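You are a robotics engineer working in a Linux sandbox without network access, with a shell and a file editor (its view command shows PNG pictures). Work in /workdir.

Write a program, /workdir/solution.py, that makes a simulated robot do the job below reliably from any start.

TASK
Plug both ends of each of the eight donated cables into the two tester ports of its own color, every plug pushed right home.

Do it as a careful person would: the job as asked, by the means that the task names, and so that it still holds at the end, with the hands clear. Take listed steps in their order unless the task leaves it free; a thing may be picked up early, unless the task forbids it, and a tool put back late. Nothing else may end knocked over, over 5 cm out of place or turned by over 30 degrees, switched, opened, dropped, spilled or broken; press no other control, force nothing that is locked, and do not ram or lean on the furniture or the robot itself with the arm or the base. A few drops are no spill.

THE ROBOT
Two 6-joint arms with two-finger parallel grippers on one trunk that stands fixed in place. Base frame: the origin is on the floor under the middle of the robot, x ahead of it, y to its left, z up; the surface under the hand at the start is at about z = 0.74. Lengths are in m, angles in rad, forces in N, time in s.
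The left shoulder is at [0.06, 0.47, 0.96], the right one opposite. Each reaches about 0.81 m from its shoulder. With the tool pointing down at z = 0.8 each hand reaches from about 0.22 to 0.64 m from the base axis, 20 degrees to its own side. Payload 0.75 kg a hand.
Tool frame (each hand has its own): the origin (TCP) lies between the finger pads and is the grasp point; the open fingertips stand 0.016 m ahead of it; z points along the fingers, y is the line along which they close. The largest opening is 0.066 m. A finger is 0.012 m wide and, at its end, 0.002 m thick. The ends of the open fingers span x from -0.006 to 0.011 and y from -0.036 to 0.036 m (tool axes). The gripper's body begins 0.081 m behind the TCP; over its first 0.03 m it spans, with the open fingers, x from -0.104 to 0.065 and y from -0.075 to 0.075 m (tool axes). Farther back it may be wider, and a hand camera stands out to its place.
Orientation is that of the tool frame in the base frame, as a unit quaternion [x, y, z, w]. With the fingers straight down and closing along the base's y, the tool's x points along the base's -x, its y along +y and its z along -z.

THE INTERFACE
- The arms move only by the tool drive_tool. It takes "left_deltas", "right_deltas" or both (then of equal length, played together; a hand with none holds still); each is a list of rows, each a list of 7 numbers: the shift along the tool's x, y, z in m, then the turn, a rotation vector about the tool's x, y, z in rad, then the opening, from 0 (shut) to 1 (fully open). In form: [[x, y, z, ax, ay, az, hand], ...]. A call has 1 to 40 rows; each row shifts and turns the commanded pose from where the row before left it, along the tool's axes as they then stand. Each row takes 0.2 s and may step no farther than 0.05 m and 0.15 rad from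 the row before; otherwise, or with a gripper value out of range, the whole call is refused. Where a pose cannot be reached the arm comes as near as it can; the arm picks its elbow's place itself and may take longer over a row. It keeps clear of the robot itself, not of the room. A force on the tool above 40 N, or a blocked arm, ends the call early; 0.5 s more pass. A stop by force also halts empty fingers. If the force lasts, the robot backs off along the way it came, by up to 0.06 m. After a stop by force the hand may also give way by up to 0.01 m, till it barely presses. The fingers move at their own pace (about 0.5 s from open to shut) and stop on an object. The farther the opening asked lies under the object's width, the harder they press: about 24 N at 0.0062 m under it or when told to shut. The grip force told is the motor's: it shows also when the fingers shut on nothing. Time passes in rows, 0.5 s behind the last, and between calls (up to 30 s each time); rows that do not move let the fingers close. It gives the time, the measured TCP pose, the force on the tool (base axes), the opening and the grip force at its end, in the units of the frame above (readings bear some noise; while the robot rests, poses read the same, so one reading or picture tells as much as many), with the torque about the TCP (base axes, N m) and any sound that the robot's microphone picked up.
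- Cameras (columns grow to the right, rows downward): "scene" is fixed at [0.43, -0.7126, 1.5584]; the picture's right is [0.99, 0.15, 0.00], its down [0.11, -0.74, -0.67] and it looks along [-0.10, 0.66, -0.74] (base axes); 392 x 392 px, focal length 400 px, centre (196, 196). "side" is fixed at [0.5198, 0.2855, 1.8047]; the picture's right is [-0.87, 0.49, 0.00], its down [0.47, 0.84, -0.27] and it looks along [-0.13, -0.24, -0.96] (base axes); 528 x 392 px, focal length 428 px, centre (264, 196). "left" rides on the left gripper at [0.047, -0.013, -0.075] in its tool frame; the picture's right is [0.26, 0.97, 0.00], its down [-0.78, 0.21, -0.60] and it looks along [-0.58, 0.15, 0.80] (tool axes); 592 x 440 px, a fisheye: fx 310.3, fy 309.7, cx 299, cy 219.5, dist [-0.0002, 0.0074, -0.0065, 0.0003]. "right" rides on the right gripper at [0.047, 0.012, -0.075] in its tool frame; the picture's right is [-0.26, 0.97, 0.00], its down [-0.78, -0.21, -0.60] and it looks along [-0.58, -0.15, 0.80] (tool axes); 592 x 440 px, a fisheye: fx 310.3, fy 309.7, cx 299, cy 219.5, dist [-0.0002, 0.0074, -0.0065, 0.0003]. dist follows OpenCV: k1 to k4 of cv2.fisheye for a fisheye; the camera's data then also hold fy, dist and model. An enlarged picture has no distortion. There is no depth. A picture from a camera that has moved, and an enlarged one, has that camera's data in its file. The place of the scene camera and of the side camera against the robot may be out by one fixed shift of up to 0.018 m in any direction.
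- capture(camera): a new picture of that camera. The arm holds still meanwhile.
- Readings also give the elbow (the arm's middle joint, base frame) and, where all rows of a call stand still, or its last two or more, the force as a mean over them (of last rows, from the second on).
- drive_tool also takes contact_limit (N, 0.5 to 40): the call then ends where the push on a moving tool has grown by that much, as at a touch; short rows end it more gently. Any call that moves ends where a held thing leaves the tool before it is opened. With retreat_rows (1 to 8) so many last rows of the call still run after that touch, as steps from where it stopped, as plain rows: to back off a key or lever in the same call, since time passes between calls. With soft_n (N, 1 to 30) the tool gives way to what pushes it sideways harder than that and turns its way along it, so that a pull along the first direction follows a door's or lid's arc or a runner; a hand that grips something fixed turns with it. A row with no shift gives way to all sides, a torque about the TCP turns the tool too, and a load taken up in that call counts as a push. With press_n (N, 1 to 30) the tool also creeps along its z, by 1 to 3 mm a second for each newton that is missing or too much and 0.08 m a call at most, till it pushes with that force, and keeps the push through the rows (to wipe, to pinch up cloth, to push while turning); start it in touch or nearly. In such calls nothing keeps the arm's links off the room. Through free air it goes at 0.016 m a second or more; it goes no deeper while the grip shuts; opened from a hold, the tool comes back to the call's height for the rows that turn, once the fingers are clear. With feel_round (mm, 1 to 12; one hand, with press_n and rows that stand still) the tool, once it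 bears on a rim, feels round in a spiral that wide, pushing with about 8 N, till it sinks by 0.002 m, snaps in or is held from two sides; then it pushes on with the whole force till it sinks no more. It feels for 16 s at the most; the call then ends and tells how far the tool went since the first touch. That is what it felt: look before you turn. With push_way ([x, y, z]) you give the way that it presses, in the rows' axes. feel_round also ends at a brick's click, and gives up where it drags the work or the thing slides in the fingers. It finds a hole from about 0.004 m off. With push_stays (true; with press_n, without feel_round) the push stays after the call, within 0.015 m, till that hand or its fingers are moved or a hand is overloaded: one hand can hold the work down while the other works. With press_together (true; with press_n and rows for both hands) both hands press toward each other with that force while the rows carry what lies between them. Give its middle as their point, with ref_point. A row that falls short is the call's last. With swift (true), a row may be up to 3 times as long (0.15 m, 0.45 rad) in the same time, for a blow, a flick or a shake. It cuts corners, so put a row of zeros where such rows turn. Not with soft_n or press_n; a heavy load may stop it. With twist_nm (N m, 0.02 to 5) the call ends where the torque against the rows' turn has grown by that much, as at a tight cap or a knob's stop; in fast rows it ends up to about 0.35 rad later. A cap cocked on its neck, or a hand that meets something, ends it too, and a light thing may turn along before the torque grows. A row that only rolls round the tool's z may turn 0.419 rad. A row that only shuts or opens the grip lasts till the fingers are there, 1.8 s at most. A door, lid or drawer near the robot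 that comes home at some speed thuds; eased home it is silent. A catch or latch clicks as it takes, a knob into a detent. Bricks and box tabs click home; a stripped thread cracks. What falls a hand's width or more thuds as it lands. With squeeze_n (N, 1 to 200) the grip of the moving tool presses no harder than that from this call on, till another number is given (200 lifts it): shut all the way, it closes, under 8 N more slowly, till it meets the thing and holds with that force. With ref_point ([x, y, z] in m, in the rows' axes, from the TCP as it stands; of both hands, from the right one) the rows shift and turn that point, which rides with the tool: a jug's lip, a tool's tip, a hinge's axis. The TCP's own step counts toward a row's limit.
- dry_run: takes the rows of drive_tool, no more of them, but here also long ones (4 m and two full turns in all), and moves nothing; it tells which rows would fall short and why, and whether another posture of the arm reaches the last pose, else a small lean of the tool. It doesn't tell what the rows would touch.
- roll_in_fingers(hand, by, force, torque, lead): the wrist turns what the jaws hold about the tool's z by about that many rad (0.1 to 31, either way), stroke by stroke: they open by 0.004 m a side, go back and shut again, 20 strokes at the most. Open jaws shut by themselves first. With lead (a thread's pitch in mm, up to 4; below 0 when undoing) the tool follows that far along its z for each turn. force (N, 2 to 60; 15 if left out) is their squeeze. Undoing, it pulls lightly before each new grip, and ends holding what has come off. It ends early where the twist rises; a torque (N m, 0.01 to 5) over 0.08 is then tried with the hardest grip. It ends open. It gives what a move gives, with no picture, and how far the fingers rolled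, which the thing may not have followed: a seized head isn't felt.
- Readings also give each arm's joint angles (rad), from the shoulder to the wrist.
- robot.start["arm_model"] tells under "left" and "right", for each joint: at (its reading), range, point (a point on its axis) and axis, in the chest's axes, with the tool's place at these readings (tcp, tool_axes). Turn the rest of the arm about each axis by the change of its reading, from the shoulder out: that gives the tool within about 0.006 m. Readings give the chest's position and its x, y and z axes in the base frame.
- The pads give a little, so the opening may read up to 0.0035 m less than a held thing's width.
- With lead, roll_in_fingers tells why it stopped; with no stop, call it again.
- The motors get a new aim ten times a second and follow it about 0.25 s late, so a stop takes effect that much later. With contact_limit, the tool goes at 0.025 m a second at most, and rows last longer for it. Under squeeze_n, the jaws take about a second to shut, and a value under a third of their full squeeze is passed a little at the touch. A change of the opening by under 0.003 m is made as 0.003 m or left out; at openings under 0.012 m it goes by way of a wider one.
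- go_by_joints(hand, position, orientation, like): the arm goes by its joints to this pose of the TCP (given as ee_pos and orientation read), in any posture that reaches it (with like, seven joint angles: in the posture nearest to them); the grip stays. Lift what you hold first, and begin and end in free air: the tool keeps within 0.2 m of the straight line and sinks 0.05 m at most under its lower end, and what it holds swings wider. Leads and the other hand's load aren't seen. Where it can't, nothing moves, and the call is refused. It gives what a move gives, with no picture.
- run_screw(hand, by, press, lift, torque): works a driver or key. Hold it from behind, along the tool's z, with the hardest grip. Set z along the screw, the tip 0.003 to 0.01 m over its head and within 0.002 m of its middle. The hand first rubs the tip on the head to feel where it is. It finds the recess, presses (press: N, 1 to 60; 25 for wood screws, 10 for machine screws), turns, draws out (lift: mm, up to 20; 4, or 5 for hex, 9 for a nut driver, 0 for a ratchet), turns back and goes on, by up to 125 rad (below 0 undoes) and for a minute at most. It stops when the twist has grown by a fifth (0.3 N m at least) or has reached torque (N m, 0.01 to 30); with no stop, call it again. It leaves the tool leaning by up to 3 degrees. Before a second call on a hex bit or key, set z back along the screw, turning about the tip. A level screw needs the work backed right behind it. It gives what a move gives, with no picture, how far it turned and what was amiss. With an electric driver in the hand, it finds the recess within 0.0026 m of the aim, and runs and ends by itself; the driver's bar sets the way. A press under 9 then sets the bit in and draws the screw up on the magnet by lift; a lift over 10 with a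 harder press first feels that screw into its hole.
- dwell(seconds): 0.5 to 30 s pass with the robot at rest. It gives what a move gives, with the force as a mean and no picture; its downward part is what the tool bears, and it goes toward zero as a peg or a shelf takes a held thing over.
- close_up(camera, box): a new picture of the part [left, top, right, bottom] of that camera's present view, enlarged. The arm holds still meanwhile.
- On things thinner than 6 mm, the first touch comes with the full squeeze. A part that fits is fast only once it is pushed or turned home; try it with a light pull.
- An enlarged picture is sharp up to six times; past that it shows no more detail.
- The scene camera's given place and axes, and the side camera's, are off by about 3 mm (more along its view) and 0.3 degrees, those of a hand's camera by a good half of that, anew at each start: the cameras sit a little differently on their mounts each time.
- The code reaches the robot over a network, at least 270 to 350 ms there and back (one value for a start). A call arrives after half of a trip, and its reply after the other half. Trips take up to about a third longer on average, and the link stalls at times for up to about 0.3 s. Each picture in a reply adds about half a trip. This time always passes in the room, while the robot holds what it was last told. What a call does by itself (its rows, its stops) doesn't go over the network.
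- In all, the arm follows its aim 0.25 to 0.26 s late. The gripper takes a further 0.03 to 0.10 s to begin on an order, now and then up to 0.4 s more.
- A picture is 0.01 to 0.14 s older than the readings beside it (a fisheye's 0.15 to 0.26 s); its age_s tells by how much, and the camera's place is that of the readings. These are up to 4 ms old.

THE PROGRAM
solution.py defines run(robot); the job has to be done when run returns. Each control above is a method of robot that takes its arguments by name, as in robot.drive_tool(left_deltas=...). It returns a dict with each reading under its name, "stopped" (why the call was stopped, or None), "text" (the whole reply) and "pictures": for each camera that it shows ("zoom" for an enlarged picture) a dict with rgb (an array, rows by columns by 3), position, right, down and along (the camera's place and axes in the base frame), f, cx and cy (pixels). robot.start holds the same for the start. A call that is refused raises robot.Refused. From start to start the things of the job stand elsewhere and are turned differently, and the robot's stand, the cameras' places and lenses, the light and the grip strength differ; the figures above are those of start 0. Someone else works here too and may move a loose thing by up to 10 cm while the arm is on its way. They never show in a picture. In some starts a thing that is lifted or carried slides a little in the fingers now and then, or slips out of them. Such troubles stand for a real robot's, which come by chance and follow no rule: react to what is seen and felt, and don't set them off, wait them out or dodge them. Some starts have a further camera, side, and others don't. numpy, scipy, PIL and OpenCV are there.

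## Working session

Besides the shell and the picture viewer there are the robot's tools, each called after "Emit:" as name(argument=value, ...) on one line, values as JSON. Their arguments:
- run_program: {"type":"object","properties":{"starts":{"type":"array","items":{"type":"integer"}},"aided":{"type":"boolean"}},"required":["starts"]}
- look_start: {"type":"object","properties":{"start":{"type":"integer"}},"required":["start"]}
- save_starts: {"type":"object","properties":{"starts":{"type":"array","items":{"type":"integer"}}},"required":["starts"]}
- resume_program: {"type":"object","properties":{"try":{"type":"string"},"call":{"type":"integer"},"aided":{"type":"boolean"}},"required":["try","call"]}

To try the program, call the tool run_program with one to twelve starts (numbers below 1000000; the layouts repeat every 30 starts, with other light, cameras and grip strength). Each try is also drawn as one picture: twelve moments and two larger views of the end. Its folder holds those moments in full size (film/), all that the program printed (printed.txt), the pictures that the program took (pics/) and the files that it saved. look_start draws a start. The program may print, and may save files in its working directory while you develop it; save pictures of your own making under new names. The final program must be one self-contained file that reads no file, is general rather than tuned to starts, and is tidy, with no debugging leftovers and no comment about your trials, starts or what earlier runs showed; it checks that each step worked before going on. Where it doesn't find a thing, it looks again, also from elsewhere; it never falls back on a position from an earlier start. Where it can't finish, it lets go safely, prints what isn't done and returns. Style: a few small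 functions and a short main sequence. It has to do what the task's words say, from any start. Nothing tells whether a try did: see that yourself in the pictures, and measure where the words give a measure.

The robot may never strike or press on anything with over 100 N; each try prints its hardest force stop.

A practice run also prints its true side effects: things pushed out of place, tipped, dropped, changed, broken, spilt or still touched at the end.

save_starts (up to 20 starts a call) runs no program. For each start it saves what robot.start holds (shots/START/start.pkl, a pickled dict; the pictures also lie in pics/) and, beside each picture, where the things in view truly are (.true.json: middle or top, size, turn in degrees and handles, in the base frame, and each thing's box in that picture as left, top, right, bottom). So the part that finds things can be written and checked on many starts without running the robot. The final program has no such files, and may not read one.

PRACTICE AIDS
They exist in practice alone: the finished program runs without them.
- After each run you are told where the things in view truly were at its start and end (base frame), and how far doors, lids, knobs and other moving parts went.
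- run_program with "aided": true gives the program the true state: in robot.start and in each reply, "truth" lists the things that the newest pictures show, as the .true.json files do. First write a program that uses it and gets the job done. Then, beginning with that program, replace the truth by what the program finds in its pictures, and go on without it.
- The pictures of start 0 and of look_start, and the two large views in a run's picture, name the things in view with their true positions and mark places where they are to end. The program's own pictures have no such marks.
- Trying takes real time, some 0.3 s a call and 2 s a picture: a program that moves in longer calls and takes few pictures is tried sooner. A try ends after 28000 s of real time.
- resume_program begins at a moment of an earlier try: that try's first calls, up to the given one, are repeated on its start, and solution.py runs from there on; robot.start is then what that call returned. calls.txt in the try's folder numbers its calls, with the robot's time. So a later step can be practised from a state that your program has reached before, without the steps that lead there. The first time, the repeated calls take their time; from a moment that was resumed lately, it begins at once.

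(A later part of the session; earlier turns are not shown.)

```bash
cd /workdir && cat src/f_act.py && cat src/e_plan.py
```

```text
# ---------------------------------------------------------------- seeing a plug closely

RESTING = [0.005, 0.005, 1e-4, 1e-4, 1e-4, 0.15]
LOOSE = [0.005, 0.005, 0.003, 0.3, 0.15, 0.15]
JUST_TAKEN = [0.001, 0.001, 0.0004, 0.003, 0.01, 0.003]
FIRM = [0.0005, 0.0003, 0.0005, 0.003, 0.1, 0.003]
SLID = [0.003, 0.001, 0.0015, 0.003, 0.1, 0.003]
LEVEL_IN_PORT = [0.004, 0.0004, 0.0004, 0.001, 0.005, 0.05]
ASKEW_IN_PORT = [0.004, 0.0004, 0.0004, 0.03, 0.1, 0.1]
FINE = (0.003, 0.0015, 0.001)


def best(fits):
    return max(fits, key=lambda fit: fit[1])


def identify(zoom, plug):
    """The kind and pose of a plug that fit the picture best, and how well; lying flat is preferred."""
    fits = []
    for kind in dict.fromkeys(PORT_KINDS[plug.colour]):
        trials = [(0, RESTING, 0.06)] + [(roll, LOOSE, 0) for roll in ((0,) if kind.round else (0, -0.7, 0.7, 1.57))]
        for roll, slack, bonus in trials:
            height = max(abs(np.sin(roll)) * kind.width, np.cos(roll) * kind.height) / 2
            start = pose([*plug.where[:2, 3], height], turn("z", heading(plug.where)) @ turn("x", roll))
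            where, share = fit_plug([zoom], plug.colour, kind, start, slack, (0.005, *FINE))
            fits.append((Plug(plug.colour, kind, where), share + bonus))
    print("  fits", np.round([f[1] for f in fits], 2))  #DEV
    return best(fits)


def points_backward(zoom, plug):
    """Whether the cable shows at the end that was taken for the tip."""
    axis = np.outer([1, -1], np.linspace(0.022, 0.027, 8))[..., None] * FORWARD
    front, rear = colour_signal(zoom.sample(zoom.project(carry(plug.where, axis))), plug.colour).mean(1)
    return front > 1.2 * max(rear, 0.04)


def inspect(hand, plug):
    """Looks at a plug from just above it; gives it as it truly lies and what else lies around it."""
    hovers = [(shifted(tool_pose(plug.where[:3, 3], heading(plug.where) * share, tilt) @ pose([0, 0, -0.08]),
                       UP * 0.08 * (1 - np.cos(tilt))), 10 * (1 - share) + 8 * abs(tilt - 0.25))
              for share in (1, 0.5, 0) for tilt in ALL_TILTS]
    hover, ease = best((hover, -hand.effort(hover) - cost) for hover, cost in hovers)
    if ease == -np.inf:
        raise Setback("the plug is out of reach")
    hand.opening = 0.05
    hand.travel(hover)
    table = TableMap(hand.look())
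    near = [where for _, where in spot_plugs(table, plug.colour) if distance(where, plug.where) < 0.02]
    zoom = hand.look_at(plug.where[:3, 3], 0.036)
    seen, share = identify(zoom, plug)
    if share < 0.8 and near:
        seen, share = best([(seen, share), identify(zoom, plug._replace(where=near[0]))])
    if points_backward(zoom, seen):
        seen, share = identify(zoom, seen._replace(where=seen.where @ pose(rotation=turn("z", np.pi))))
    print("  inspect", seen.kind.name, fmt(seen.where), "share %.2f" % share)  #DEV
    draw(seen.kind, seen.where)  #DEV
    if share < 0.45:
        raise Mirage(plug)
    for part in (body_points(seen.kind), SLEEVE):
        table.erase(hand.view, carry(seen.where, part))
    return seen._replace(where=top_up(seen.where, seen.kind)), table


def measure(hand, slack):
    """Finds where the held plug sits between the fingers now; it may have slid or swung there."""
    expected = hand.pose @ hand.held
    zoom = hand.look_at(expected[:3, 3], 0.03)

    def fit(start, slack):
        return fit_plug([zoom], hand.plug.colour, hand.plug.kind, start, slack, FINE, "ends")

    where, share = fit(expected, slack)
    if share < 0.25 or distance(where, expected) > 0.002:
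        where, share = best([(where, share + 0.02)] + [fit(expected @ twist([x, 0, 0, 0, pitch, 0]), SLID)
                                                       for x in (0, -0.004, 0.004, -0.008, 0.008) for pitch in (0, -0.25, 0.25)])
    draw(hand.plug.kind, expected, where)  #DEV
    print("  measure", fmt(inverse(expected) @ where), "share %.2f" % share)  #DEV
    if share < 0.19:
        raise Setback("the plug doesn't show in the fingers")
    hand.held = inverse(hand.pose) @ where


def fit_in_port(views, port, slack, droops=(0,)):
    """The pose of the plug that sticks in a port, and the share of its outline that shows it."""
    kind = port_kind(port)
    return best(fit_plug(views, port.colour, kind, seated(port, depth, 0, yaw, droop), slack, FINE, "rear", HALF_BODY + kind.tip - depth)
                for depth in np.arange(kind.tip, -0.004, -0.003) for yaw in (0, -0.12, 0.12, -0.25, 0.25) for droop in droops)


def view_panel(hand, colour):
    hand.opening = FULL_OPENING
    hand.travel(min((tool_pose([-0.1, panel_y(colour), 0.14], 0, tilt) for tilt in TILTS[1:]), key=lambda tool: hand.effort(tool) // 35))
    hand.look()
    return hand.look_at(np.array([-0.02, panel_y(colour), PORT_Z]), 0.05)


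# ---------------------------------------------------------------- moving a plug

LIFT, PAD_GIVE = 0.018, 0.0011


def pick(hand, plug, table, tilt, skew, along):
    """Brings the open fingers down on either side of a plug, clear of its neighbours, and shuts them."""
    left, right = np.clip((finger_gaps(table, plug, along) - 0.0025) / 2, 0.0015, 0.0045)
    where = skewed(plug.where, skew)
    tool = grip_pose(where @ pose([0, (left - right) / 2, 0]), tilt, along)
    hand.opening = 2 * half_width(plug.kind, along) / np.cos(skew) + 0.012 * np.tan(skew) + left + right
    hand.move(shifted(tool @ pose([0, 0, -0.028]), 0.03 * UP), tool @ pose([0, 0, -0.028]))
    lead = hand.arrive(tool @ pose([0, 0, -0.019]), tool[:3, 2], 0.0008, 3)
    hand.command(hand.angles_for(tool) + lead, stride=0.005, soft_n=30, contact_limit=15)
    print("  at grip", fmt(inverse(tool) @ hand.pose), hand.reply["stopped"])  #DEV
    if hand.misses(tool) > 0.007:
        raise Jam(plug)
    hand.grip(0.0)
    print("  width %.1f of %.1f" % (1000 * hand.width, 1000 * plug.kind.width), "along", 1000 * along, "gaps", 1000 * finger_gaps(table, plug, along))  #DEV
    if hand.width < 0.002:
        raise Setback("the fingers missed the plug")
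    held = inverse(hand.pose) @ where
    hand.plug = plug
    hand.held = pose(held[:3, 3] * (1, 0, 1), FINGERS_DOWN @ turn("y", -np.arctan2(-held[2, 0], -held[0, 0])))


def route(hand, goal, shut_lanes):
    """Poses that take the held plug low over the table to goal, passing plugged cables at their far end."""
    start = hand.pose @ hand.held
    height = max(start[2, 3] + 0.008, goal[2, 3])
    line = np.linspace(start[:3, 3], goal[:3, 3], 30)
    if not any(in_lane(line, colour).any() for colour in shut_lanes):
        return [at_height(start, height), goal]
    x = min(start[0, 3], LOOP_X + 0.02)
    height = max(height, 0.045 if x > LOOP_X - 0.01 else 0)
    return [at_height(start, height), pose([x, start[1, 3], height], start[:3, :3]), pose([x, goal[1, 3], height], goal[:3, :3]), goal]


def let_go(hand):
    hand.plug = None
    hand.grip(min(max(hand.width + 0.009, 0.018), FULL_OPENING))
    back = hand.pose @ pose([0, 0, -0.02])
    hand.move(back, at_height(back, max(TRAVEL_Z, back[2, 3] + 0.02)))


def lay(hand, place, shut_lanes):
    """Sets the held plug down; a flat one that was taken standing on its edge is tipped over."""
    kind = hand.plug.kind
    if not kind.round and abs(hand.width + PAD_GIVE - kind.height) < 0.0006:
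        place = min((shifted(place, 0.01 * UP) @ pose(rotation=turn("x", roll)) for roll in (0.85, -0.85, 0)),
                    key=lambda place: hand.effort(place @ inverse(hand.held)) // 80)
    lowest = carry(place @ inverse(hand.held), FINGER_TIPS)[:, 2].min()
    hand.bring(*route(hand, shifted(place, UP * LIFT), shut_lanes), shifted(place, UP * max(0.0005, 0.002 - lowest)))
    let_go(hand)


# ---------------------------------------------------------------- plugging in

STEP, ENTERED, MOST_FORCE, SHOVE_FORCE = 0.002, 0.003, 28, 35
AIMS = np.array([(0, 0, 0), (0, 0.0006, -0.0008), (0, -0.0006, 0.0008), (0, 0.0006, 0.0008), (0, -0.0006, -0.0008)])
WIGGLES = np.array([(0, 3, 0), (0, -3, 0), (0, 4.5, 0), (0, -4.5, 0), (0, 0, 5), (0, 0, -5), (0, 3, 0), (0, -3, 0)])


def tip_offset(hand, port):
    return tip_of(hand.pose @ hand.held, port)


def axis_of(hand, port, roll, aside):
    """The tool's pose as a function of the held plug's depth in the port."""
    return lambda depth: shifted(seated(port, depth, roll), aside) @ inverse(hand.held)


def strain(hand, force):
    """How far the joints have to be led for the tool to push with this force."""
    return hand.read[:3, :3] @ hand.pose[:3, :3].T @ force @ hand.chain.forward(hand.angles)[1][:3] / STIFFNESS


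def approach(hand, port, roll, aside):
    """Lines the tip up just before the mouth; gives the joint lead that keeps it moving straight."""
    axis = axis_of(hand, port, roll, aside)
    hand.move(axis(-0.02))
    hand.look()
    for _ in range(3):
        lead = hand.arrive(axis(-0.008), FORWARD, 0.0005, 2)
        for depth in (-0.005, -0.003, -0.0015):
            goal = hand.angles_for(axis(depth))
            hand.follow(goal + lead, stride=0.003, soft_n=30)
            lead = lead + 0.5 * (goal - hand.angles)
        print("   near", np.round(1000 * (tip_offset(hand, port) - aside), 1))  #DEV
        if np.linalg.norm((tip_offset(hand, port) - aside)[1:]) < 0.0007:
            break
    return lead


def push(hand, port, roll, aside, lead, first_force=8, overshoot=0.002):
    """Pushes straight in, by short steps and with growing force, till the plug snaps home, sticks or slips.

    A tip that sticks at the mouth is wiggled.
    """
    axis, force, trim, wiggles = axis_of(hand, port, roll, aside), 0.0, np.zeros(6), 0
    offset, sideways = tip_offset(hand, port) - aside, np.zeros(3)
    trace = ""  #DEV
    for _ in range(50):
        depth = offset[0]
        trim = 0.8 * trim + 0.3 * (hand.angles_for(axis(depth)) - hand.angles)
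        if hand.command(hand.angles_for(axis(depth + STEP)) + lead + trim + strain(hand, force * FORWARD + sideways), stride=0.003, soft_n=30):
            print("  push" + trace, "SNAP" if hand.snapped else "no", "STOPPED", hand.reply["stopped"])  #DEV
            return
        offset = tip_offset(hand, port) - aside
        trace += " %.1f,%.1f,%.1f@%d/%d%s" % (*(1000 * tip_offset(hand, port)), force, np.linalg.norm(hand.wrench[:3]), "w" * bool(sideways.any()))  #DEV
        limit = min(first_force + 6000 * max(offset[0] - 0.0015, 0), MOST_FORCE) if offset[0] > -0.0015 else 4
        stuck = force >= limit and offset[0] - depth < 0.0004
        if (hand.snapped or offset[0] > port_kind(port).tip + overshoot or abs(offset[1:]).max() > 0.004
                or np.linalg.norm(hand.wrench[:3]) > 37 or (stuck and (abs(offset[0]) > ENTERED or wiggles == len(WIGGLES)))):
            break
        sideways, wiggles = (WIGGLES[wiggles], wiggles + 1) if stuck else (np.zeros(3), wiggles)
        force = np.clip(force + 1500 * (0.0015 - offset[0] + depth), 0, limit) * (force > 0 or offset[0] > -0.001 or offset[0] - depth < 0.0002)
    print("  push" + trace, "SNAP" if hand.snapped else "no")  #DEV
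    here = hand.angles_for(axis(offset[0]))
    hand.command(here + lead - FRICTION * np.sign(hand.angles_for(axis(offset[0] + STEP)) - here) + trim, stride=0.003, soft_n=30)


def insert(hand, port, roll, shut_lanes):
    """Brings the held plug to its port, pushes it in as far as it goes and lets go."""
    if abs(hand.width + PAD_GIVE - hand.plug.kind.width) > 0.0008:
        raise Setback("the fingers don't hold the plug by its sides")
    measure(hand, JUST_TAKEN)
    low = at_height(seated(port, -0.025 if hand.held[2, 0] < 0.5 else -0.045), 0.021)
    hand.bring(*route(hand, low, shut_lanes))
    for aim in AIMS:
        hand.look()
        measure(hand, FIRM)
        if hand.effort(seated(port, None, roll) @ inverse(hand.held)) > 60:
            raise Setback("the plug has swung in the fingers")
        hand.snapped, aside = False, aim + (0, hand.bias, 0)
        push(hand, port, roll, aside, approach(hand, port, roll, aside))
        if hand.snapped:
            hand.bias += 0.35 * (np.clip(tip_offset(hand, port)[1], -0.001, 0.0013) - hand.bias)
        if hand.snapped or tip_offset(hand, port)[0] > ENTERED:
            return let_go(hand)
        hand.bring(seated(port, -0.015, roll), low, stride=0.006)
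    raise Setback("the plug won't go in")


def hold_sleeve(tilt):
    return hold(tilt, ON_SLEEVE) @ pose([0.002, 0, 0.006])


def shove(hand, port, axis, lead):
    """One brisk push of bounded force, for a plug that a slow one doesn't move."""
    goal = hand.angles_for(axis(tip_offset(hand, port)[0] + 0.004)) + lead + strain(hand, SHOVE_FORCE * FORWARD)
    stopped = hand.command(goal, stride=0.03, rest=2)
    print("  shove", np.round(1000 * tip_offset(hand, port), 1), np.round(hand.wrench[:3]), "SNAP" if hand.snapped else "no", stopped)  #DEV
    if not stopped:
        hand.follow(hand.angles + SAG, stride=0.01, soft_n=30)


def press_home(hand, port, zoom):
    """Straightens a plug that is part of the way in and pushes it from behind its shoulder, where the fingers can't slip."""
    (effort, roll), tilt = min(zip(port_efforts(hand, port, hold_sleeve), TILTS))
    if effort == np.inf:
        raise Setback("the port is out of reach")
    where = fit_in_port([zoom], port, LEVEL_IN_PORT)[0]
    hand.opening = 0.05
    hand.travel(at_height(seated(port, tip_of(where, port)[0] - 0.03, roll) @ hold_sleeve(tilt), TRAVEL_Z))
    hand.look()
    where, share = fit_in_port([zoom, hand.look_at(where[:3, 3], 0.035)], port, ASKEW_IN_PORT, (0, 0.15))
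    draw(port_kind(port), where)  #DEV
    print("  askew", fmt(inverse(seated(port)) @ where), np.round(1000 * tip_of(where, port), 1), "share %.2f" % share)  #DEV
    straight = seated(port, tip_of(where, port)[0], roll)
    tool = shifted(straight, carry(where, ON_SLEEVE * FORWARD) - carry(straight, ON_SLEEVE * FORWARD)) @ hold_sleeve(tilt)
    hand.opening, behind = 0.024, shifted(tool, -0.008 * FORWARD)
    hand.move(at_height(behind, TRAVEL_Z), behind)
    lead = hand.arrive(tool, FORWARD, 0.0008, 3)
    hand.grip(0.0)
    print("  press width %.1f" % (1000 * hand.width), "tilt %d" % np.degrees(tilt), fmt(inverse(tool) @ hand.pose))  #DEV
    hand.held, hand.snapped = inverse(hold_sleeve(tilt)), False
    if 0.002 < hand.width < 0.0095:
        hand.follow(hand.angles_for(straight @ hold_sleeve(tilt)) + lead, stride=0.003, soft_n=30)
        aside = np.array([0, hand.bias, 0])
        push(hand, port, roll, aside, lead, MOST_FORCE, 0.01)
        if not hand.snapped and tip_of(where, port)[0] < port_kind(port).tip - 0.002:
            shove(hand, port, axis_of(hand, port, roll, aside), lead)
    let_go(hand)


# ---------------------------------------------------------------- planning

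Plug = namedtuple("Plug", "colour kind where")
Port = namedtuple("Port", "colour side")
TILTS = np.radians(np.arange(10, 46, 5))
ALL_TILTS = np.radians([-30, -20, -10, 0, 7, 15, 22, 30, 40])
ON_BODY, ON_SLEEVE = -0.002, -HALF_BODY - 0.007
LANE_HALF, LOOP_X, BACK_X = 0.05, -0.19, -0.215
HARDEST = 90


def ports_of(colour):
    return [Port(colour, 1), Port(colour, -1)]


def port_pose(port):
    return pose([0, panel_y(port.colour) + port.side * PORT_OFFSET, PORT_Z])


def port_kind(port):
    return PORT_KINDS[port.colour][port.side < 0]


def seated(port, depth=None, roll=0.0, yaw=0.0, droop=0.0):
    """The pose of a port's plug with its tip this deep in; right home if no depth is given."""
    tip = port_kind(port).tip
    return (port_pose(port) @ twist([0, 0, 0, 0, -droop, yaw])
            @ pose([(tip if depth is None else depth) - tip - HALF_BODY, 0, 0], turn("x", roll)))


def tip_of(where, port):
    """Where the tip of a plug is, from the mouth of its port."""
    return carry(inverse(port_pose(port)) @ where, [HALF_BODY + port_kind(port).tip, 0, 0])


def heading(where):
    return np.arctan2(where[1, 0], where[0, 0])


def top_up(where, kind):
    """The pose, rolled about the plug's axis so that its z leaves the side that is most nearly on top."""
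    roll = np.arctan2(where[2, 1], where[2, 2])
    return where @ pose(rotation=turn("x", -roll if kind.round else -np.pi / 2 * round(roll / (np.pi / 2))))


def hold(tilt, along=ON_BODY):
    """The tool's pose in the frame of a plug that lies between the pads."""
    return tool_pose([along, 0, 0], 0, tilt) @ pose(-PAD)


def grip_pose(where, tilt, along=ON_BODY):
    tool = where @ hold(tilt, along)
    return shifted(tool, where[:3, 2] / where[2, 2] * max(0, 0.0015 - carry(tool, FINGER_TIPS)[:, 2].min()))


def in_lane(points, colour):
    """Whether a plug there would lie under this colour's cable once that is plugged in."""
    return (abs(points[..., 1] - panel_y(colour)) < LANE_HALF) & (points[..., 0] > LOOP_X)


def sweeps(plug, other):
    """Whether this plug's cable would drag the other plug along on its way to its lane."""
    way = panel_y(plug.colour) - plug.where[1, 3]
    ahead, aside, _ = carry(inverse(plug.where), other.where[:3, 3])
    return (abs(way) > 0.06 and other.where[0, 3] > LOOP_X and ahead < 0.03 and np.sign(way) * aside > -0.008
            and way * (panel_y(plug.colour) - other.where[1, 3]) > 0 and abs(heading(plug.where)) < 1.2)


def port_efforts(hand, port, holding=hold):
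    """For each tilt of the fingers, the least effort of pushing the plug in and the roll that gives it."""
    rolls = np.radians([0, -12, 12, -24, 24] if port_kind(port).round or holding is not hold else [0])
    return [min((hand.effort(seated(port, None, roll) @ holding(tilt)) + 6 * abs(roll) + 3 * abs(tilt - 0.4), roll)
                for roll in rolls) for tilt in TILTS]


def grip_effort(hand, where, tilt, along=ON_BODY):
    """The effort of holding a plug on the table; more, the deeper the fingers' flanks reach into the plugs that are in."""
    tool = grip_pose(where, tilt, along)
    points = [port_pose(port)[:3, 3] - x * FORWARD for port in hand.filled for x in np.linspace(0.005, 0.07, 8)]
    x, y, z = carry(inverse(tool), np.reshape(points, (-1, 3))).T
    return hand.effort(tool) + 3000 * np.minimum(0.031 - 0.42 * z - abs(y), 0.02 - 0.35 * z - abs(x - 0.002)).max(initial=0)


def can_carry(hand, where, place, tilt, along=ON_BODY):
    """Whether the arm keeps a good posture while it turns a plug from one pose to the other."""
    shares = np.linspace(0, 1, int(abs(heading(inverse(where) @ place)) / 0.35) + 2)[1:-1]
    return all(hand.effort(at_height(between(where, place, share), 0.02) @ hold(tilt, along)) < np.inf for share in shares)


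def plan_insertion(hand, where, port):
    """The effort, tilt and roll with which this hand best takes a plug and pushes it in."""
    options = sorted((max(effort, 0.75 * grip_effort(hand, where, tilt)) + 0.2 * effort, tilt, roll)
                     for tilt, (effort, roll) in zip(TILTS, hand.efforts[port]) if effort < np.inf)
    return next((option for option in options if option[0] < np.inf and can_carry(hand, where, seated(port, -0.045), option[1])),
                (np.inf, 0, 0))


def skewed(where, skew):
    """The pose, turned by skew toward the straight ahead."""
    return pose(where[:3, 3], turn("z", -np.sign(heading(where)) * skew) @ where[:3, :3])


def plan_handling(hand, where, place=None, along=ON_BODY):
    """The effort, tilt and skew with which this hand best takes a plug and lays it down at place.

    Fingers that stand askew turn the plug as they shut.
    """
    laying = [0 if place is None else grip_effort(hand, place, tilt, along) for tilt in ALL_TILTS]
    options = sorted((max(grip_effort(hand, skewed(where, skew), tilt, along), 1.5 * other - 15) + 3 * abs(tilt - 0.2) + 40 * skew, tilt, skew)
                     for skew in (0, 0.4, 0.8) for tilt, other in zip(ALL_TILTS, laying) if other < np.inf)
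    return next(((effort, tilt, skew) for effort, tilt, skew in options
                 if effort < HARDEST and (place is None or can_carry(hand, skewed(where, skew), place, tilt, along))), (HARDEST, 0, 0))


def half_width(kind, along):
    return 0.0045 if along < -HALF_BODY else kind.width / 2


def finger_gaps(table, plug, along):
    """How much of the table is free on the left and on the right of a plug, where the fingers come down."""
    gaps = np.arange(0.0015, 0.0121, 0.0005)
    x, y = np.meshgrid(along + np.linspace(-0.007, 0.006, 14), half_width(plug.kind, along) + gaps)
    taken = [table.read(table.things, carry(plug.where, np.dstack([x, side * y, 0 * x]))).mean(1) > 0.2 for side in (1, -1)]
    return np.array([gaps[np.argmax(np.r_[row[:-1], True])] for row in taken])


def plan_grip(table, plug, jammed):
    """The place along a plug where the fingers have the most room; on its sleeve only if its body is hemmed in."""
    costs = {ON_BODY: 0, -0.005: 0.4, 0.001: 0.4, -0.008: 1, ON_SLEEVE: -100 if jammed else 7}
    for along in costs:
        gaps = finger_gaps(table, plug, along)
        costs[along] += np.sum((500 * np.maximum(0.0085 - gaps, 0)) ** 2 + 15 * (gaps < 0.005))
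    return min(costs, key=costs.get)
```

```bash
cd /workdir && diff src_v3/g_job.py src/g_job.py
```

```text
5d4
< ORDER = (0, 1, 2, 7, 6, 5, 3, 4)
13d11
<         self.hands = [Hand(robot, "left"), Hand(robot, "right")]
15c13,14
<         self.plugs, self.mirages, self.tables, self.efforts, self.begun = [], [], [], {}, set()
---
>         self.plugs, self.mirages, self.jams, self.tables = [], [], [], []
>         self.hands = [Hand(robot, side, self.filled) for side in ("left", "right")]
74c73
<             if (score > (1.0 if count < 3 else 0.85) and len(bench.loose(plug.colour)) < len(bench.open_ports(plug.colour))
---
>             if (score > (0.9 if count < 3 else 0.8) and len(bench.loose(plug.colour)) < len(bench.open_ports(plug.colour))
99,100c98,99
<     hand, ease = best((hand, -plan_insertion(hand, where, bench.efforts[hand.side, port])[0]) for hand in bench.hands)
<     easiest = min(min(bench.efforts[hand.side, port])[0] for hand in bench.hands)
---
>     hand, ease = best((hand, -plan_insertion(hand, where, port)[0]) for hand in bench.hands)
>     easiest = min(min(hand.efforts[port])[0] for hand in bench.hands)
103a103,108
> def end_for_end(plug):
>     """Whether a plug points back at the robot, and the half turn by which it is then taken."""
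>     backward = abs(heading(plug.where)) > 2.1
>     return backward, pose(rotation=turn("z", np.pi * backward))
> 
> 
107c112
<     One that points back at the robot is taken end for end, and only turned part of the way.
---
>     One that points back at the robot is only turned part of the way.
109,111c114
<     backward = abs(heading(plug.where)) > 2.1
<     flip = pose(rotation=turn("z", np.pi * backward))
<     hand = bench.use(min(bench.hands, key=lambda hand: min(plan_handling(hand, plug.where @ flip)[0], 90)
---
>     hand = bench.use(min(bench.hands, key=lambda hand: plan_handling(hand, plug.where @ end_for_end(plug)[1])[0]
114c117,119
<     along, places = 0 if backward else plan_grip(table, plug), free_places(bench, plug, wish, shut_lanes)
---
>     backward, flip = end_for_end(plug)
>     along = 0 if backward else plan_grip(table, plug, overlaps(plug, bench.jams))
>     places = free_places(bench, plug, wish, shut_lanes)
119c124
<     if plan_handling(hand, plug.where, None, along)[0] >= 90:
---
>     if plan_handling(hand, plug.where, None, along)[0] == HARDEST:
124c129
<             if effort < 90:
---
>             if effort < HARDEST:
147c152
<         along = plan_grip(table, plug)
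---
>         along = plan_grip(table, plug, overlaps(plug, bench.jams))
151c156
<     effort, tilt, roll = plan_insertion(hand, plug.where, bench.efforts[hand.side, port])
---
>     effort, tilt, roll = plan_insertion(hand, plug.where, port)
162,167d166
< def can_wait_for(bench, colour, other):
<     """Whether this cable's plugs get to their ports without crossing the other's lane."""
<     side = np.sign(other - colour)
<     return all(side * (plug.where[1, 3] - panel_y(other)) > LANE_HALF for plug in bench.loose(colour))
< 
< 
169c168
<     """Does the one thing that this cable needs next: makes room for it, or plugs one end in."""
---
>     """Does the one thing that this cable needs next: makes room for it, or plugs one end in, the left one first."""
171,174c170
<     outward = 1 if panel_y(colour) > 0 else -1
<     mine = sorted(bench.loose(colour), key=lambda plug: -outward * plug.where[1, 3])
<     port = max(bench.open_ports(colour), key=lambda port: outward * port.side)
<     in_the_way = [plug for plug in bench.plugs if plug.colour != colour and in_lane(plug.where[:3, 3], colour)]
---
>     mine, port = sorted(bench.loose(colour), key=lambda plug: -plug.where[1, 3]), bench.open_ports(colour)[0]
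177,181c173,175
<     for other in (plug.colour for plug in in_the_way):
<         if len(mine) == 2 and other not in bench.begun and can_wait_for(bench, colour, other):
<             print(" wait for", COLOURS[other])  #DEV
<             return plug_cable(bench, other)
<     if in_the_way and tried["clearing"] < 5:
---
>     in_the_way = [other for other in bench.plugs if other.colour != colour
>                   and (in_lane(other.where[:3, 3], colour) or any(sweeps(plug, other) for plug in mine))]
>     if in_the_way and tried["clearing"] < 6:
186c180,181
<     if len(mine) == 2 and outward * (port_pose(port)[1, 3] - mine[1].where[1, 3]) < 0.025 and tried["spreading"] < 3:
---
>     x, gap = mine[-1].where[0, 3], port_pose(port)[1, 3] - mine[-1].where[1, 3]
>     if len(mine) == 2 and gap < (0.11 if x > -0.09 else 0.025) and tried["spreading"] < 3:
189,191c184
<         room = 0.05 if colour + outward in bench.shut_lanes() else 0.08
<         wish = (min(mine[1].where[0, 3], -0.1), port_pose(port)[1, 3] - outward * room)
<         return relocate(bench, mine[1], wish, bench.shut_lanes(colour))
---
>         return relocate(bench, mine[1], (min(x, -0.125), port_pose(port)[1, 3] - max(gap, 0.08)), bench.shut_lanes(colour))
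213c206
<     hand = bench.use(min(bench.hands, key=lambda hand: min(bench.efforts[hand.side, port])))
---
>     hand = bench.use(min(bench.hands, key=lambda hand: min(hand.efforts[port])))
218,221c211,214
< def put_down(bench, hand):
<     """Draws the held plug back from the tester and lays it at a free place."""
<     back = shifted(hand.pose, FORWARD * min(0, -0.08 - hand.pose[0, 3]))
<     hand.move(back, stride=0.01)
---
> def put_down(bench, hand, choosy):
>     """Draws the held plug back from the tester and lays it at a free place, or else right there."""
>     x = hand.pose[0, 3]
>     hand.move(shifted(hand.pose, FORWARD * (np.clip(x, TABLE_EDGE + 0.04, -0.08) - x)), stride=0.01)
223c216
<     places = free_places(bench, hand.plug, (-0.14, where[1, 3]), shut_lanes)[::3]
---
>     places = free_places(bench, hand.plug, (-0.14, where[1, 3]), shut_lanes)[::3] if choosy else []
233c226
<                     put_down(bench, hand)
---
>                     put_down(bench, hand, attempt == 0)
246a240
>         bench.jams = []
251c245,246
<         print("  SETBACK", reason)  #DEV
---
>         print("  SETBACK", "the fingers met something" if isinstance(reason, Jam) else reason)  #DEV
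>         bench.jams = [reason.args[0]] if isinstance(reason, Jam) and not bench.jams else []
277d271
<     bench.begun.add(colour)
286a281
>     """Fills the ports from left to right, so that cables which are hooked together never span a lane that is still to do."""
289c284,285
<     bench.efforts = {(hand.side, port): port_efforts(hand, port) for hand in bench.hands for port in PORTS}
---
>     for hand in bench.hands:
>         hand.efforts = {port: port_efforts(hand, port) for port in PORTS}
291,292c287
<         bench.begun = set()
<         if all([plug_cable(bench, colour) for colour in LOG.get("order", ORDER) if colour not in bench.begun]):
---
>         if all([plug_cable(bench, colour) for colour in LOG.get("order", range(8))]):
```

```bash
cd /workdir && cat src/d_hand.py && cat src/y_dev.py && cat tools/go.sh tools/build.sh; cat /tmp/sub.py
```

```text
# ---------------------------------------------------------------- the arms

FULL_OPENING, TRAVEL_Z = 0.066, 0.1
FINGERS_DOWN = np.diag([-1.0, 1.0, -1.0])
FORWARD, UP = np.array([1.0, 0, 0]), np.array([0, 0, 1.0])
READY = np.array([0.3, 0.2, 1.4, 0, 1.2, 0.3])
STIFFNESS = np.array([80, 230, 220, 60, 60, 20.0])
FRICTION = np.array([0.005, 0.013, 0.009, 0.004, 0.004, 0.004])
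SAG = np.array([0, -0.006, 0, 0, 0, 0])
RUN_UP = np.array([0.016, 0.044, 0.028, 0.016, 0.016, 0.016])
PAD = np.array([0.003, 0, 0.0135])
FINGER_TIPS = np.array([(x, y, 0.0175) for x in (0.001, 0.008) for y in (-0.012, 0.012)])
FINGER_POINTS = np.array([(0.001 - 0.027 * t, y * (0.016 + 0.019 * t), 0.0175 - 0.072 * t)
                          for t in np.linspace(0.15, 1, 9) for y in (-1, 1)])
BODY_POINTS = np.array([(x, y, z) for x in np.linspace(-0.104, 0.065, 18) for y in (-0.075, 0, 0.075) for z in (-0.081, -0.11, -0.14)])
GUARD_POINTS = np.array([(0.068 * t * k, y * (0.047 + 0.033 * min(1, 1.3 * t)) * (1 - 0.75 * k * t), 0.015 - 0.096 * t - back)
                         for t in np.linspace(0, 1, 7) for y in (-1, 1) for k in (0, 1) for back in (0, 0.02)]
                        + [(0.04, 0, -0.14)])
STAND_FRONT, STAND_TOP = 0.181, 0.843


class Setback(Exception):
    """A step didn't work out; the hand lets go and the job goes on from a fresh look."""


class Mirage(Setback):
    """What was taken for a plug from afar isn't there."""


class Jam(Setback):
    """The fingers didn't get down beside a plug."""


def tool_pose(position, yaw=0.0, tilt=0.0):
    """The fingers point down, leaning forward by tilt, with the camera behind them."""
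    return pose(position, turn("z", yaw) @ turn("y", -tilt) @ FINGERS_DOWN)


def shifted(where, shift):
    return pose(shift) @ where


def at_height(where, height):
    return shifted(where, UP * (height - where[2, 3]))


def is_clear(tool):
    """Whether the hand keeps off the tester and the table, and its body off the plugs that are in."""
    x, y, z = carry(tool, np.vstack([FINGER_POINTS, BODY_POINTS])).T
    blocked = (x > -0.003) & (z < FACE_TOP + 0.003)
    blocked[len(FINGER_POINTS):] |= ((x > -0.045) & (z < PORT_Z + 0.014))[len(FINGER_POINTS):]
    return z.min() > 0.004 and not np.any(blocked & (abs(y) < FACE_HALF_LENGTH + 0.01))


def is_off_stand(read):
    """Whether the robot lets the hand come to this pose (base frame), so near to its own stand."""
    x, _, z = carry(read, GUARD_POINTS).T
    return not np.any((x < STAND_FRONT) & (z < STAND_TOP))


def is_upright(angles):
    """Whether the wrist is bent its usual way."""
    return angles[4] > 0.18 and abs(angles[3]) < (1.1 if angles[2] > 2.2 else 1.7)


class Hand:
    """One arm, its camera and the plug that it holds.

    Poses are in the tester's frame, but for read and aim, which are the robot's own, and held, which is in the tool's.
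    """

    def __init__(self, robot, side, filled):
        self.robot, self.side, self.filled, self.chain = robot, side, filled, Chain(robot.start, side)
        self.sign = 1 if side == "left" else -1
        self.snapped = self.parked = False
        self.plug = self.held = None
        self.bias, self.efforts = 0.0003, {}
        self.take(robot.start)
        self.aim, self.opening = self.read, FULL_OPENING
        self.view, self.seen_from = View(robot.start["pictures"][side]), self.angles
        locate_tester(self.view)
        self.calibration = Calibration(self.chain, self.view)
        self.calibration.learn(self.view, self.angles)

    def take(self, reply):
        self.reply = reply
        self.read = pose(reply[self.side + "_ee_pos"], Rotation.from_quat(reply[self.side + "_orientation"]).as_matrix())
        self.angles = self.chain.solve(self.read, np.array(reply[self.side + "_joint angles"])[self.chain.used])[0]
        self.width, self.wrench = reply[self.side + "_width"], np.r_[reply[self.side + "_force"], reply[self.side + "_torque"]]
        self.snapped |= any(line.startswith("heard") and "snap" in line for line in reply["text"].splitlines())

    @property
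    def pose(self):
        return self.calibration.tool(self.angles)

    def angles_for(self, target, near=None):
        return self.calibration.angles(target, self.angles if near is None else near)[0]

    def effort(self, tool):
        """How hard a pose is to work in: chiefly the joints' friction as a force at the tool."""
        if not is_clear(tool):
            return np.inf
        angles, miss = self.calibration.angles(tool, READY)
        read, jac = self.chain.forward(angles)
        if miss > 1e-4 or not is_upright(angles) or not is_off_stand(read) or angles[2] > 2.8 or abs(angles[5]) > 2.9:
            return np.inf
        levers = np.linalg.norm(np.linalg.pinv(jac)[:, :3], axis=1)
        return levers @ (STIFFNESS * FRICTION) + 30 * max(0, 0.45 - angles[4])

    def drive(self, steps, **options):
        """Gives the reason if the move was stopped."""
        self.parked = False
        for first in range(0, len(steps), 40):
            rows = [[float(v) for v in (*step, self.opening / FULL_OPENING)] for step in steps[first:first + 40]]
            self.take(self.robot.drive_tool(**{self.side + "_deltas": rows}, **options))
            for row in rows:
                self.aim = self.aim @ twist(row)
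            if self.reply["stopped"] or "out of reach" in self.reply["text"]:
                self.aim = self.read
                break
        return self.reply["stopped"]

    def command(self, *postures, stride=0.025, rest=1, **options):
        """Sends the tool along straight lines through the poses of these joint angles."""
        now, steps = self.aim, []
        for angles in postures:
            target = self.chain.forward(angles)[0]
            count = int(max(distance(now, target) / stride, np.linalg.norm(untwist(inverse(now) @ target)[3:]) / 0.1)) + 1
            line = [between(now, target, share) for share in np.linspace(0, 1, count + 1)]
            steps += [untwist(inverse(one) @ other) for one, other in zip(line, line[1:])]
            now = target
        return self.drive(steps + [np.zeros(6)] * rest, **options)

    def follow(self, *postures, **options):
        if self.command(*postures, **options):
            raise Setback(self.reply["stopped"])

    def path(self, start, target):
        """Postures that lead straight to target. Where the wrist would flip over on the way, it turns evenly instead."""
        goal = self.angles_for(target, start)
        if abs(goal - start).max() > 0.5:
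            goal = min((self.calibration.angles(target, near) for near in (READY, start)),
                       key=lambda solved: (solved[1] > 1e-4, not is_upright(solved[0])))[0]
        shares = np.linspace(0, 1, int(abs(goal - start)[3:].max() / 0.25) + 2)[1:-1]
        line = [(between(self.calibration.tool(start), target, share), start + share * (goal - start)) for share in shares]
        straight = [(self.angles_for(tool, even), even) for tool, even in line]
        if all(is_upright(angles) and abs(angles - even).max() < 0.5 for angles, even in straight):
            return [goal]
        print("   even path", np.round(start, 2), np.round(goal, 2))  #DEV
        return [self.angles_for(pose(tool[:3, 3], self.calibration.tool(even)[:3, :3]), even) for tool, even in line] + [goal]

    def move(self, *targets, **options):
        """Goes through these poses to within some millimetres, leading each joint by its usual friction."""
        postures = [self.angles]
        for target in targets:
            postures += self.path(postures[-1], target)
        self.follow(*(angles + SAG + FRICTION * np.clip((angles - last) / 0.004, -1, 1)
                      for last, angles in zip(postures, postures[1:])), **options)
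        if self.misses(targets[-1]) > 0.008:  #DEV
            print("   missed by %.0f" % (1000 * self.misses(targets[-1])), LOG["calls"], self.reply["text"].split("time_s")[0][:300])  #DEV
        if self.misses(targets[-1]) > 0.025:
            raise Setback("the arm fell short")

    def bring(self, *places, stride=0.015):
        """Takes the held plug through these poses."""
        self.move(*(place @ inverse(self.held) for place in places), stride=stride)

    def straighten(self, target):
        """Goes to target by the joints, into the usual posture."""
        angles = self.angles_for(target, READY)
        tool, like = self.chain.forward(angles)[0], np.zeros(7)
        like[self.chain.used] = angles
        self.take(self.robot.go_by_joints(hand=self.side, position=tool[:3, 3].tolist(), like=like.tolist(),
                                          orientation=Rotation.from_matrix(tool[:3, :3]).as_quat().tolist()))
        self.aim = tool
        self.travel(target)

    def travel(self, target):
        """Goes to target over everything that lies or hangs in front of the tester.

        What it misses by in free air shows how the robot's commanded pose has drifted from aim.
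        """
        self.move(*(at_height(end, TRAVEL_Z) for end in (self.pose, target) if end[2, 3] < TRAVEL_Z - 0.02), target)
        drift = self.angles - self.angles_for(target)
        self.aim = self.chain.forward(self.chain.solve(self.aim, self.angles)[0] + 0.4 * drift)[0]

    def misses(self, target):
        return np.linalg.norm(untwist(inverse(target) @ self.pose) * (1, 1, 1, 0.04, 0.04, 0.04))

    def arrive(self, target, way, tolerance, tries=4):
        """Comes to target along way, again and again, till the joints' friction is made up for.

        Gives the joint lead that does so.
        """
        goal = self.angles_for(target)
        signs = np.sign(self.angles_for(shifted(target, 0.003 * way), goal) - goal)
        lead, run_up = SAG + FRICTION * signs, RUN_UP * signs
        for _ in range(tries):
            self.follow(goal + lead - run_up, goal + lead, stride=0.01, soft_n=30)
            lead = lead + goal - self.angles
            if self.misses(target) < tolerance:
                break
        return lead

    def grip(self, opening):
        self.opening = opening
        self.drive([np.zeros(6)] * 3)

    def look(self):
        self.view, self.seen_from = View(self.robot.capture(camera=self.side)["pictures"][self.side]), self.angles
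        self.calibration.learn(self.view, self.angles)
        return self.view

    def look_at(self, point, half):
        """An enlarged picture of what lies within half (m) of the point."""
        view = self.view
        camera = self.pose @ inverse(self.calibration.tool(self.seen_from)) @ view.pose
        size = min(half * view.focal[0] / np.linalg.norm(point - camera[:3, 3]), 200)
        centre = np.clip(view.project(point, camera), size, view.size - size)
        box = [int(v) for v in np.r_[centre - size, centre + size]]
        zoom = View(self.robot.close_up(camera=self.side, box=box)["pictures"]["zoom"], view.gains)
        zoom.pose = self.calibration.camera(zoom, self.angles)
        return zoom


# DEV
import pickle, time
np.set_printoptions(precision=2, suppress=True, linewidth=200)
LOG = {"pics": {}, "calls": 0, "t0": time.time()}


def fmt(T):
    return np.round(np.r_[T[:3, 3] * 1000, np.degrees(Rotation.from_matrix(T[:3, :3]).as_euler("xyz"))], 1)


def mark(bench):
    robots = [h.robot for h in bench.hands]
    for h in bench.hands:
        h.robot = None
    tables, bench.tables = bench.tables, []
    views = [h.view for h in bench.hands]
    import copy
    for h in bench.hands:
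        h.view = copy.copy(h.view); h.view.rgb = None; h.reply = {k: v for k, v in h.reply.items() if k != "pictures"}
    state = pickle.dumps(bench)
    for h, v in zip(bench.hands, views):
        h.view = v
    bench.tables = tables
    for h, r in zip(bench.hands, robots):
        h.robot = r
    import zlib
    open("state_%d.z" % LOG["calls"], "wb").write(zlib.compress(state, 1))
    pickle.dump(LOG, open("log.pkl", "wb"))
    return "call %d real %d" % (LOG["calls"], time.time() - LOG["t0"])


class Counted:
    def __init__(self, robot):
        self.robot, self.start, self.Refused = robot, robot.start, robot.Refused

    def __getattr__(self, name):
        def call(**kw):
            LOG["calls"] += 1
            return getattr(self.robot, name)(**kw)
        return call


def logged(method):
    def wrapped(hand, *args):
        view = method(hand, *args)
        LOG["pics"][LOG["calls"]] = dict(pose=view.pose, tool=hand.pose, gains=view.gains, side=hand.side, kind=method.__name__, args=args)
        return view
    return wrapped


def draw(kind, *wheres):
    LOG["pics"][max(LOG["pics"])]["draw"] = [(kind, w, c) for w, c in zip(wheres[::-1], ((0, 255, 255), (255, 0, 255)))]


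_drive = Hand.drive


def drive(hand, steps, **options):
    before = hand.angles
    out = _drive(hand, steps, **options)
    LOG.setdefault("drives", []).append(dict(call=LOG["calls"], side=hand.side, before=before, aim=hand.chain.solve(hand.aim, hand.angles)[0],
        angles=hand.angles, wrench=hand.wrench, held=hand.held, plug=hand.plug, snapped=hand.snapped, options=options, rows=len(steps), t=hand.reply["time_s"], real=time.time(), pose=hand.pose, width=hand.width, stopped=out))
    return out


Hand.drive = drive
Hand.look, Hand.look_at = logged(Hand.look), logged(Hand.look_at)
_run = run


def run(robot):
    try:
        _run(Counted(robot))
    finally:
        print("cpu %d" % time.process_time())
        print((" " * 100 + "\n") * 40)
        pickle.dump(LOG, open("log.pkl", "wb"))


def resume(robot):
    """DEV: goes on from a saved state."""
    import zlib, io, sys
    class U(pickle.Unpickler):
        def find_class(self, module, name):
            return super().find_class(__name__ if module.startswith("core") else module, name)
    robot = Counted(robot)
    bench = U(io.BytesIO(zlib.decompress(open(LOG["resume"], "rb").read()))).load()
    LOG["calls"] = int(LOG["resume"].split("_")[-1][:-2])
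    bench.jams = []
    for hand in bench.hands:
        hand.robot, hand.filled = robot, bench.filled
        if not hasattr(hand, "efforts"):
            hand.efforts = {port: port_efforts(hand, port) for port in PORTS}
    try:
        for colour in LOG["order"]:
            plug_cable(bench, colour)
        survives(bench, Bench.use, None)
        for port in PORTS:
            if port not in bench.home and port.colour in LOG["order"]:
                print(f"Not done: the {COLOURS[port.colour]} plug in the {'left' if port.side > 0 else 'right'} port isn't home.")
    finally:
        print("cpu %d" % time.process_time())
        print((" " * 100 + "\n") * 40)
        pickle.dump(LOG, open("log.pkl", "wb"))
#!/bin/bash
# freeze the present build and point solution.py at it; extra lines from $1
cd /workdir; bash tools/build.sh; python3 -c "import core" || exit 1
n=core_$(date +%d%H%M%S); cp core.py frozen/$n.py
printf "import sys; sys.path[:0]=['/workdir/frozen']\nfrom $n import *\n$1\n" > solution.py; cat solution.py
#!/bin/bash
cd /workdir; cat src/[a-y]_*.py > core.py
def sub(path, old, new, count=1):
    s=open(path).read()
    assert s.count(old)>=1, (path, old)
    assert count!=1 or s.count(old)==1, (path, old, s.count(old))
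    open(path,'w').write(s.replace(old,new))
```

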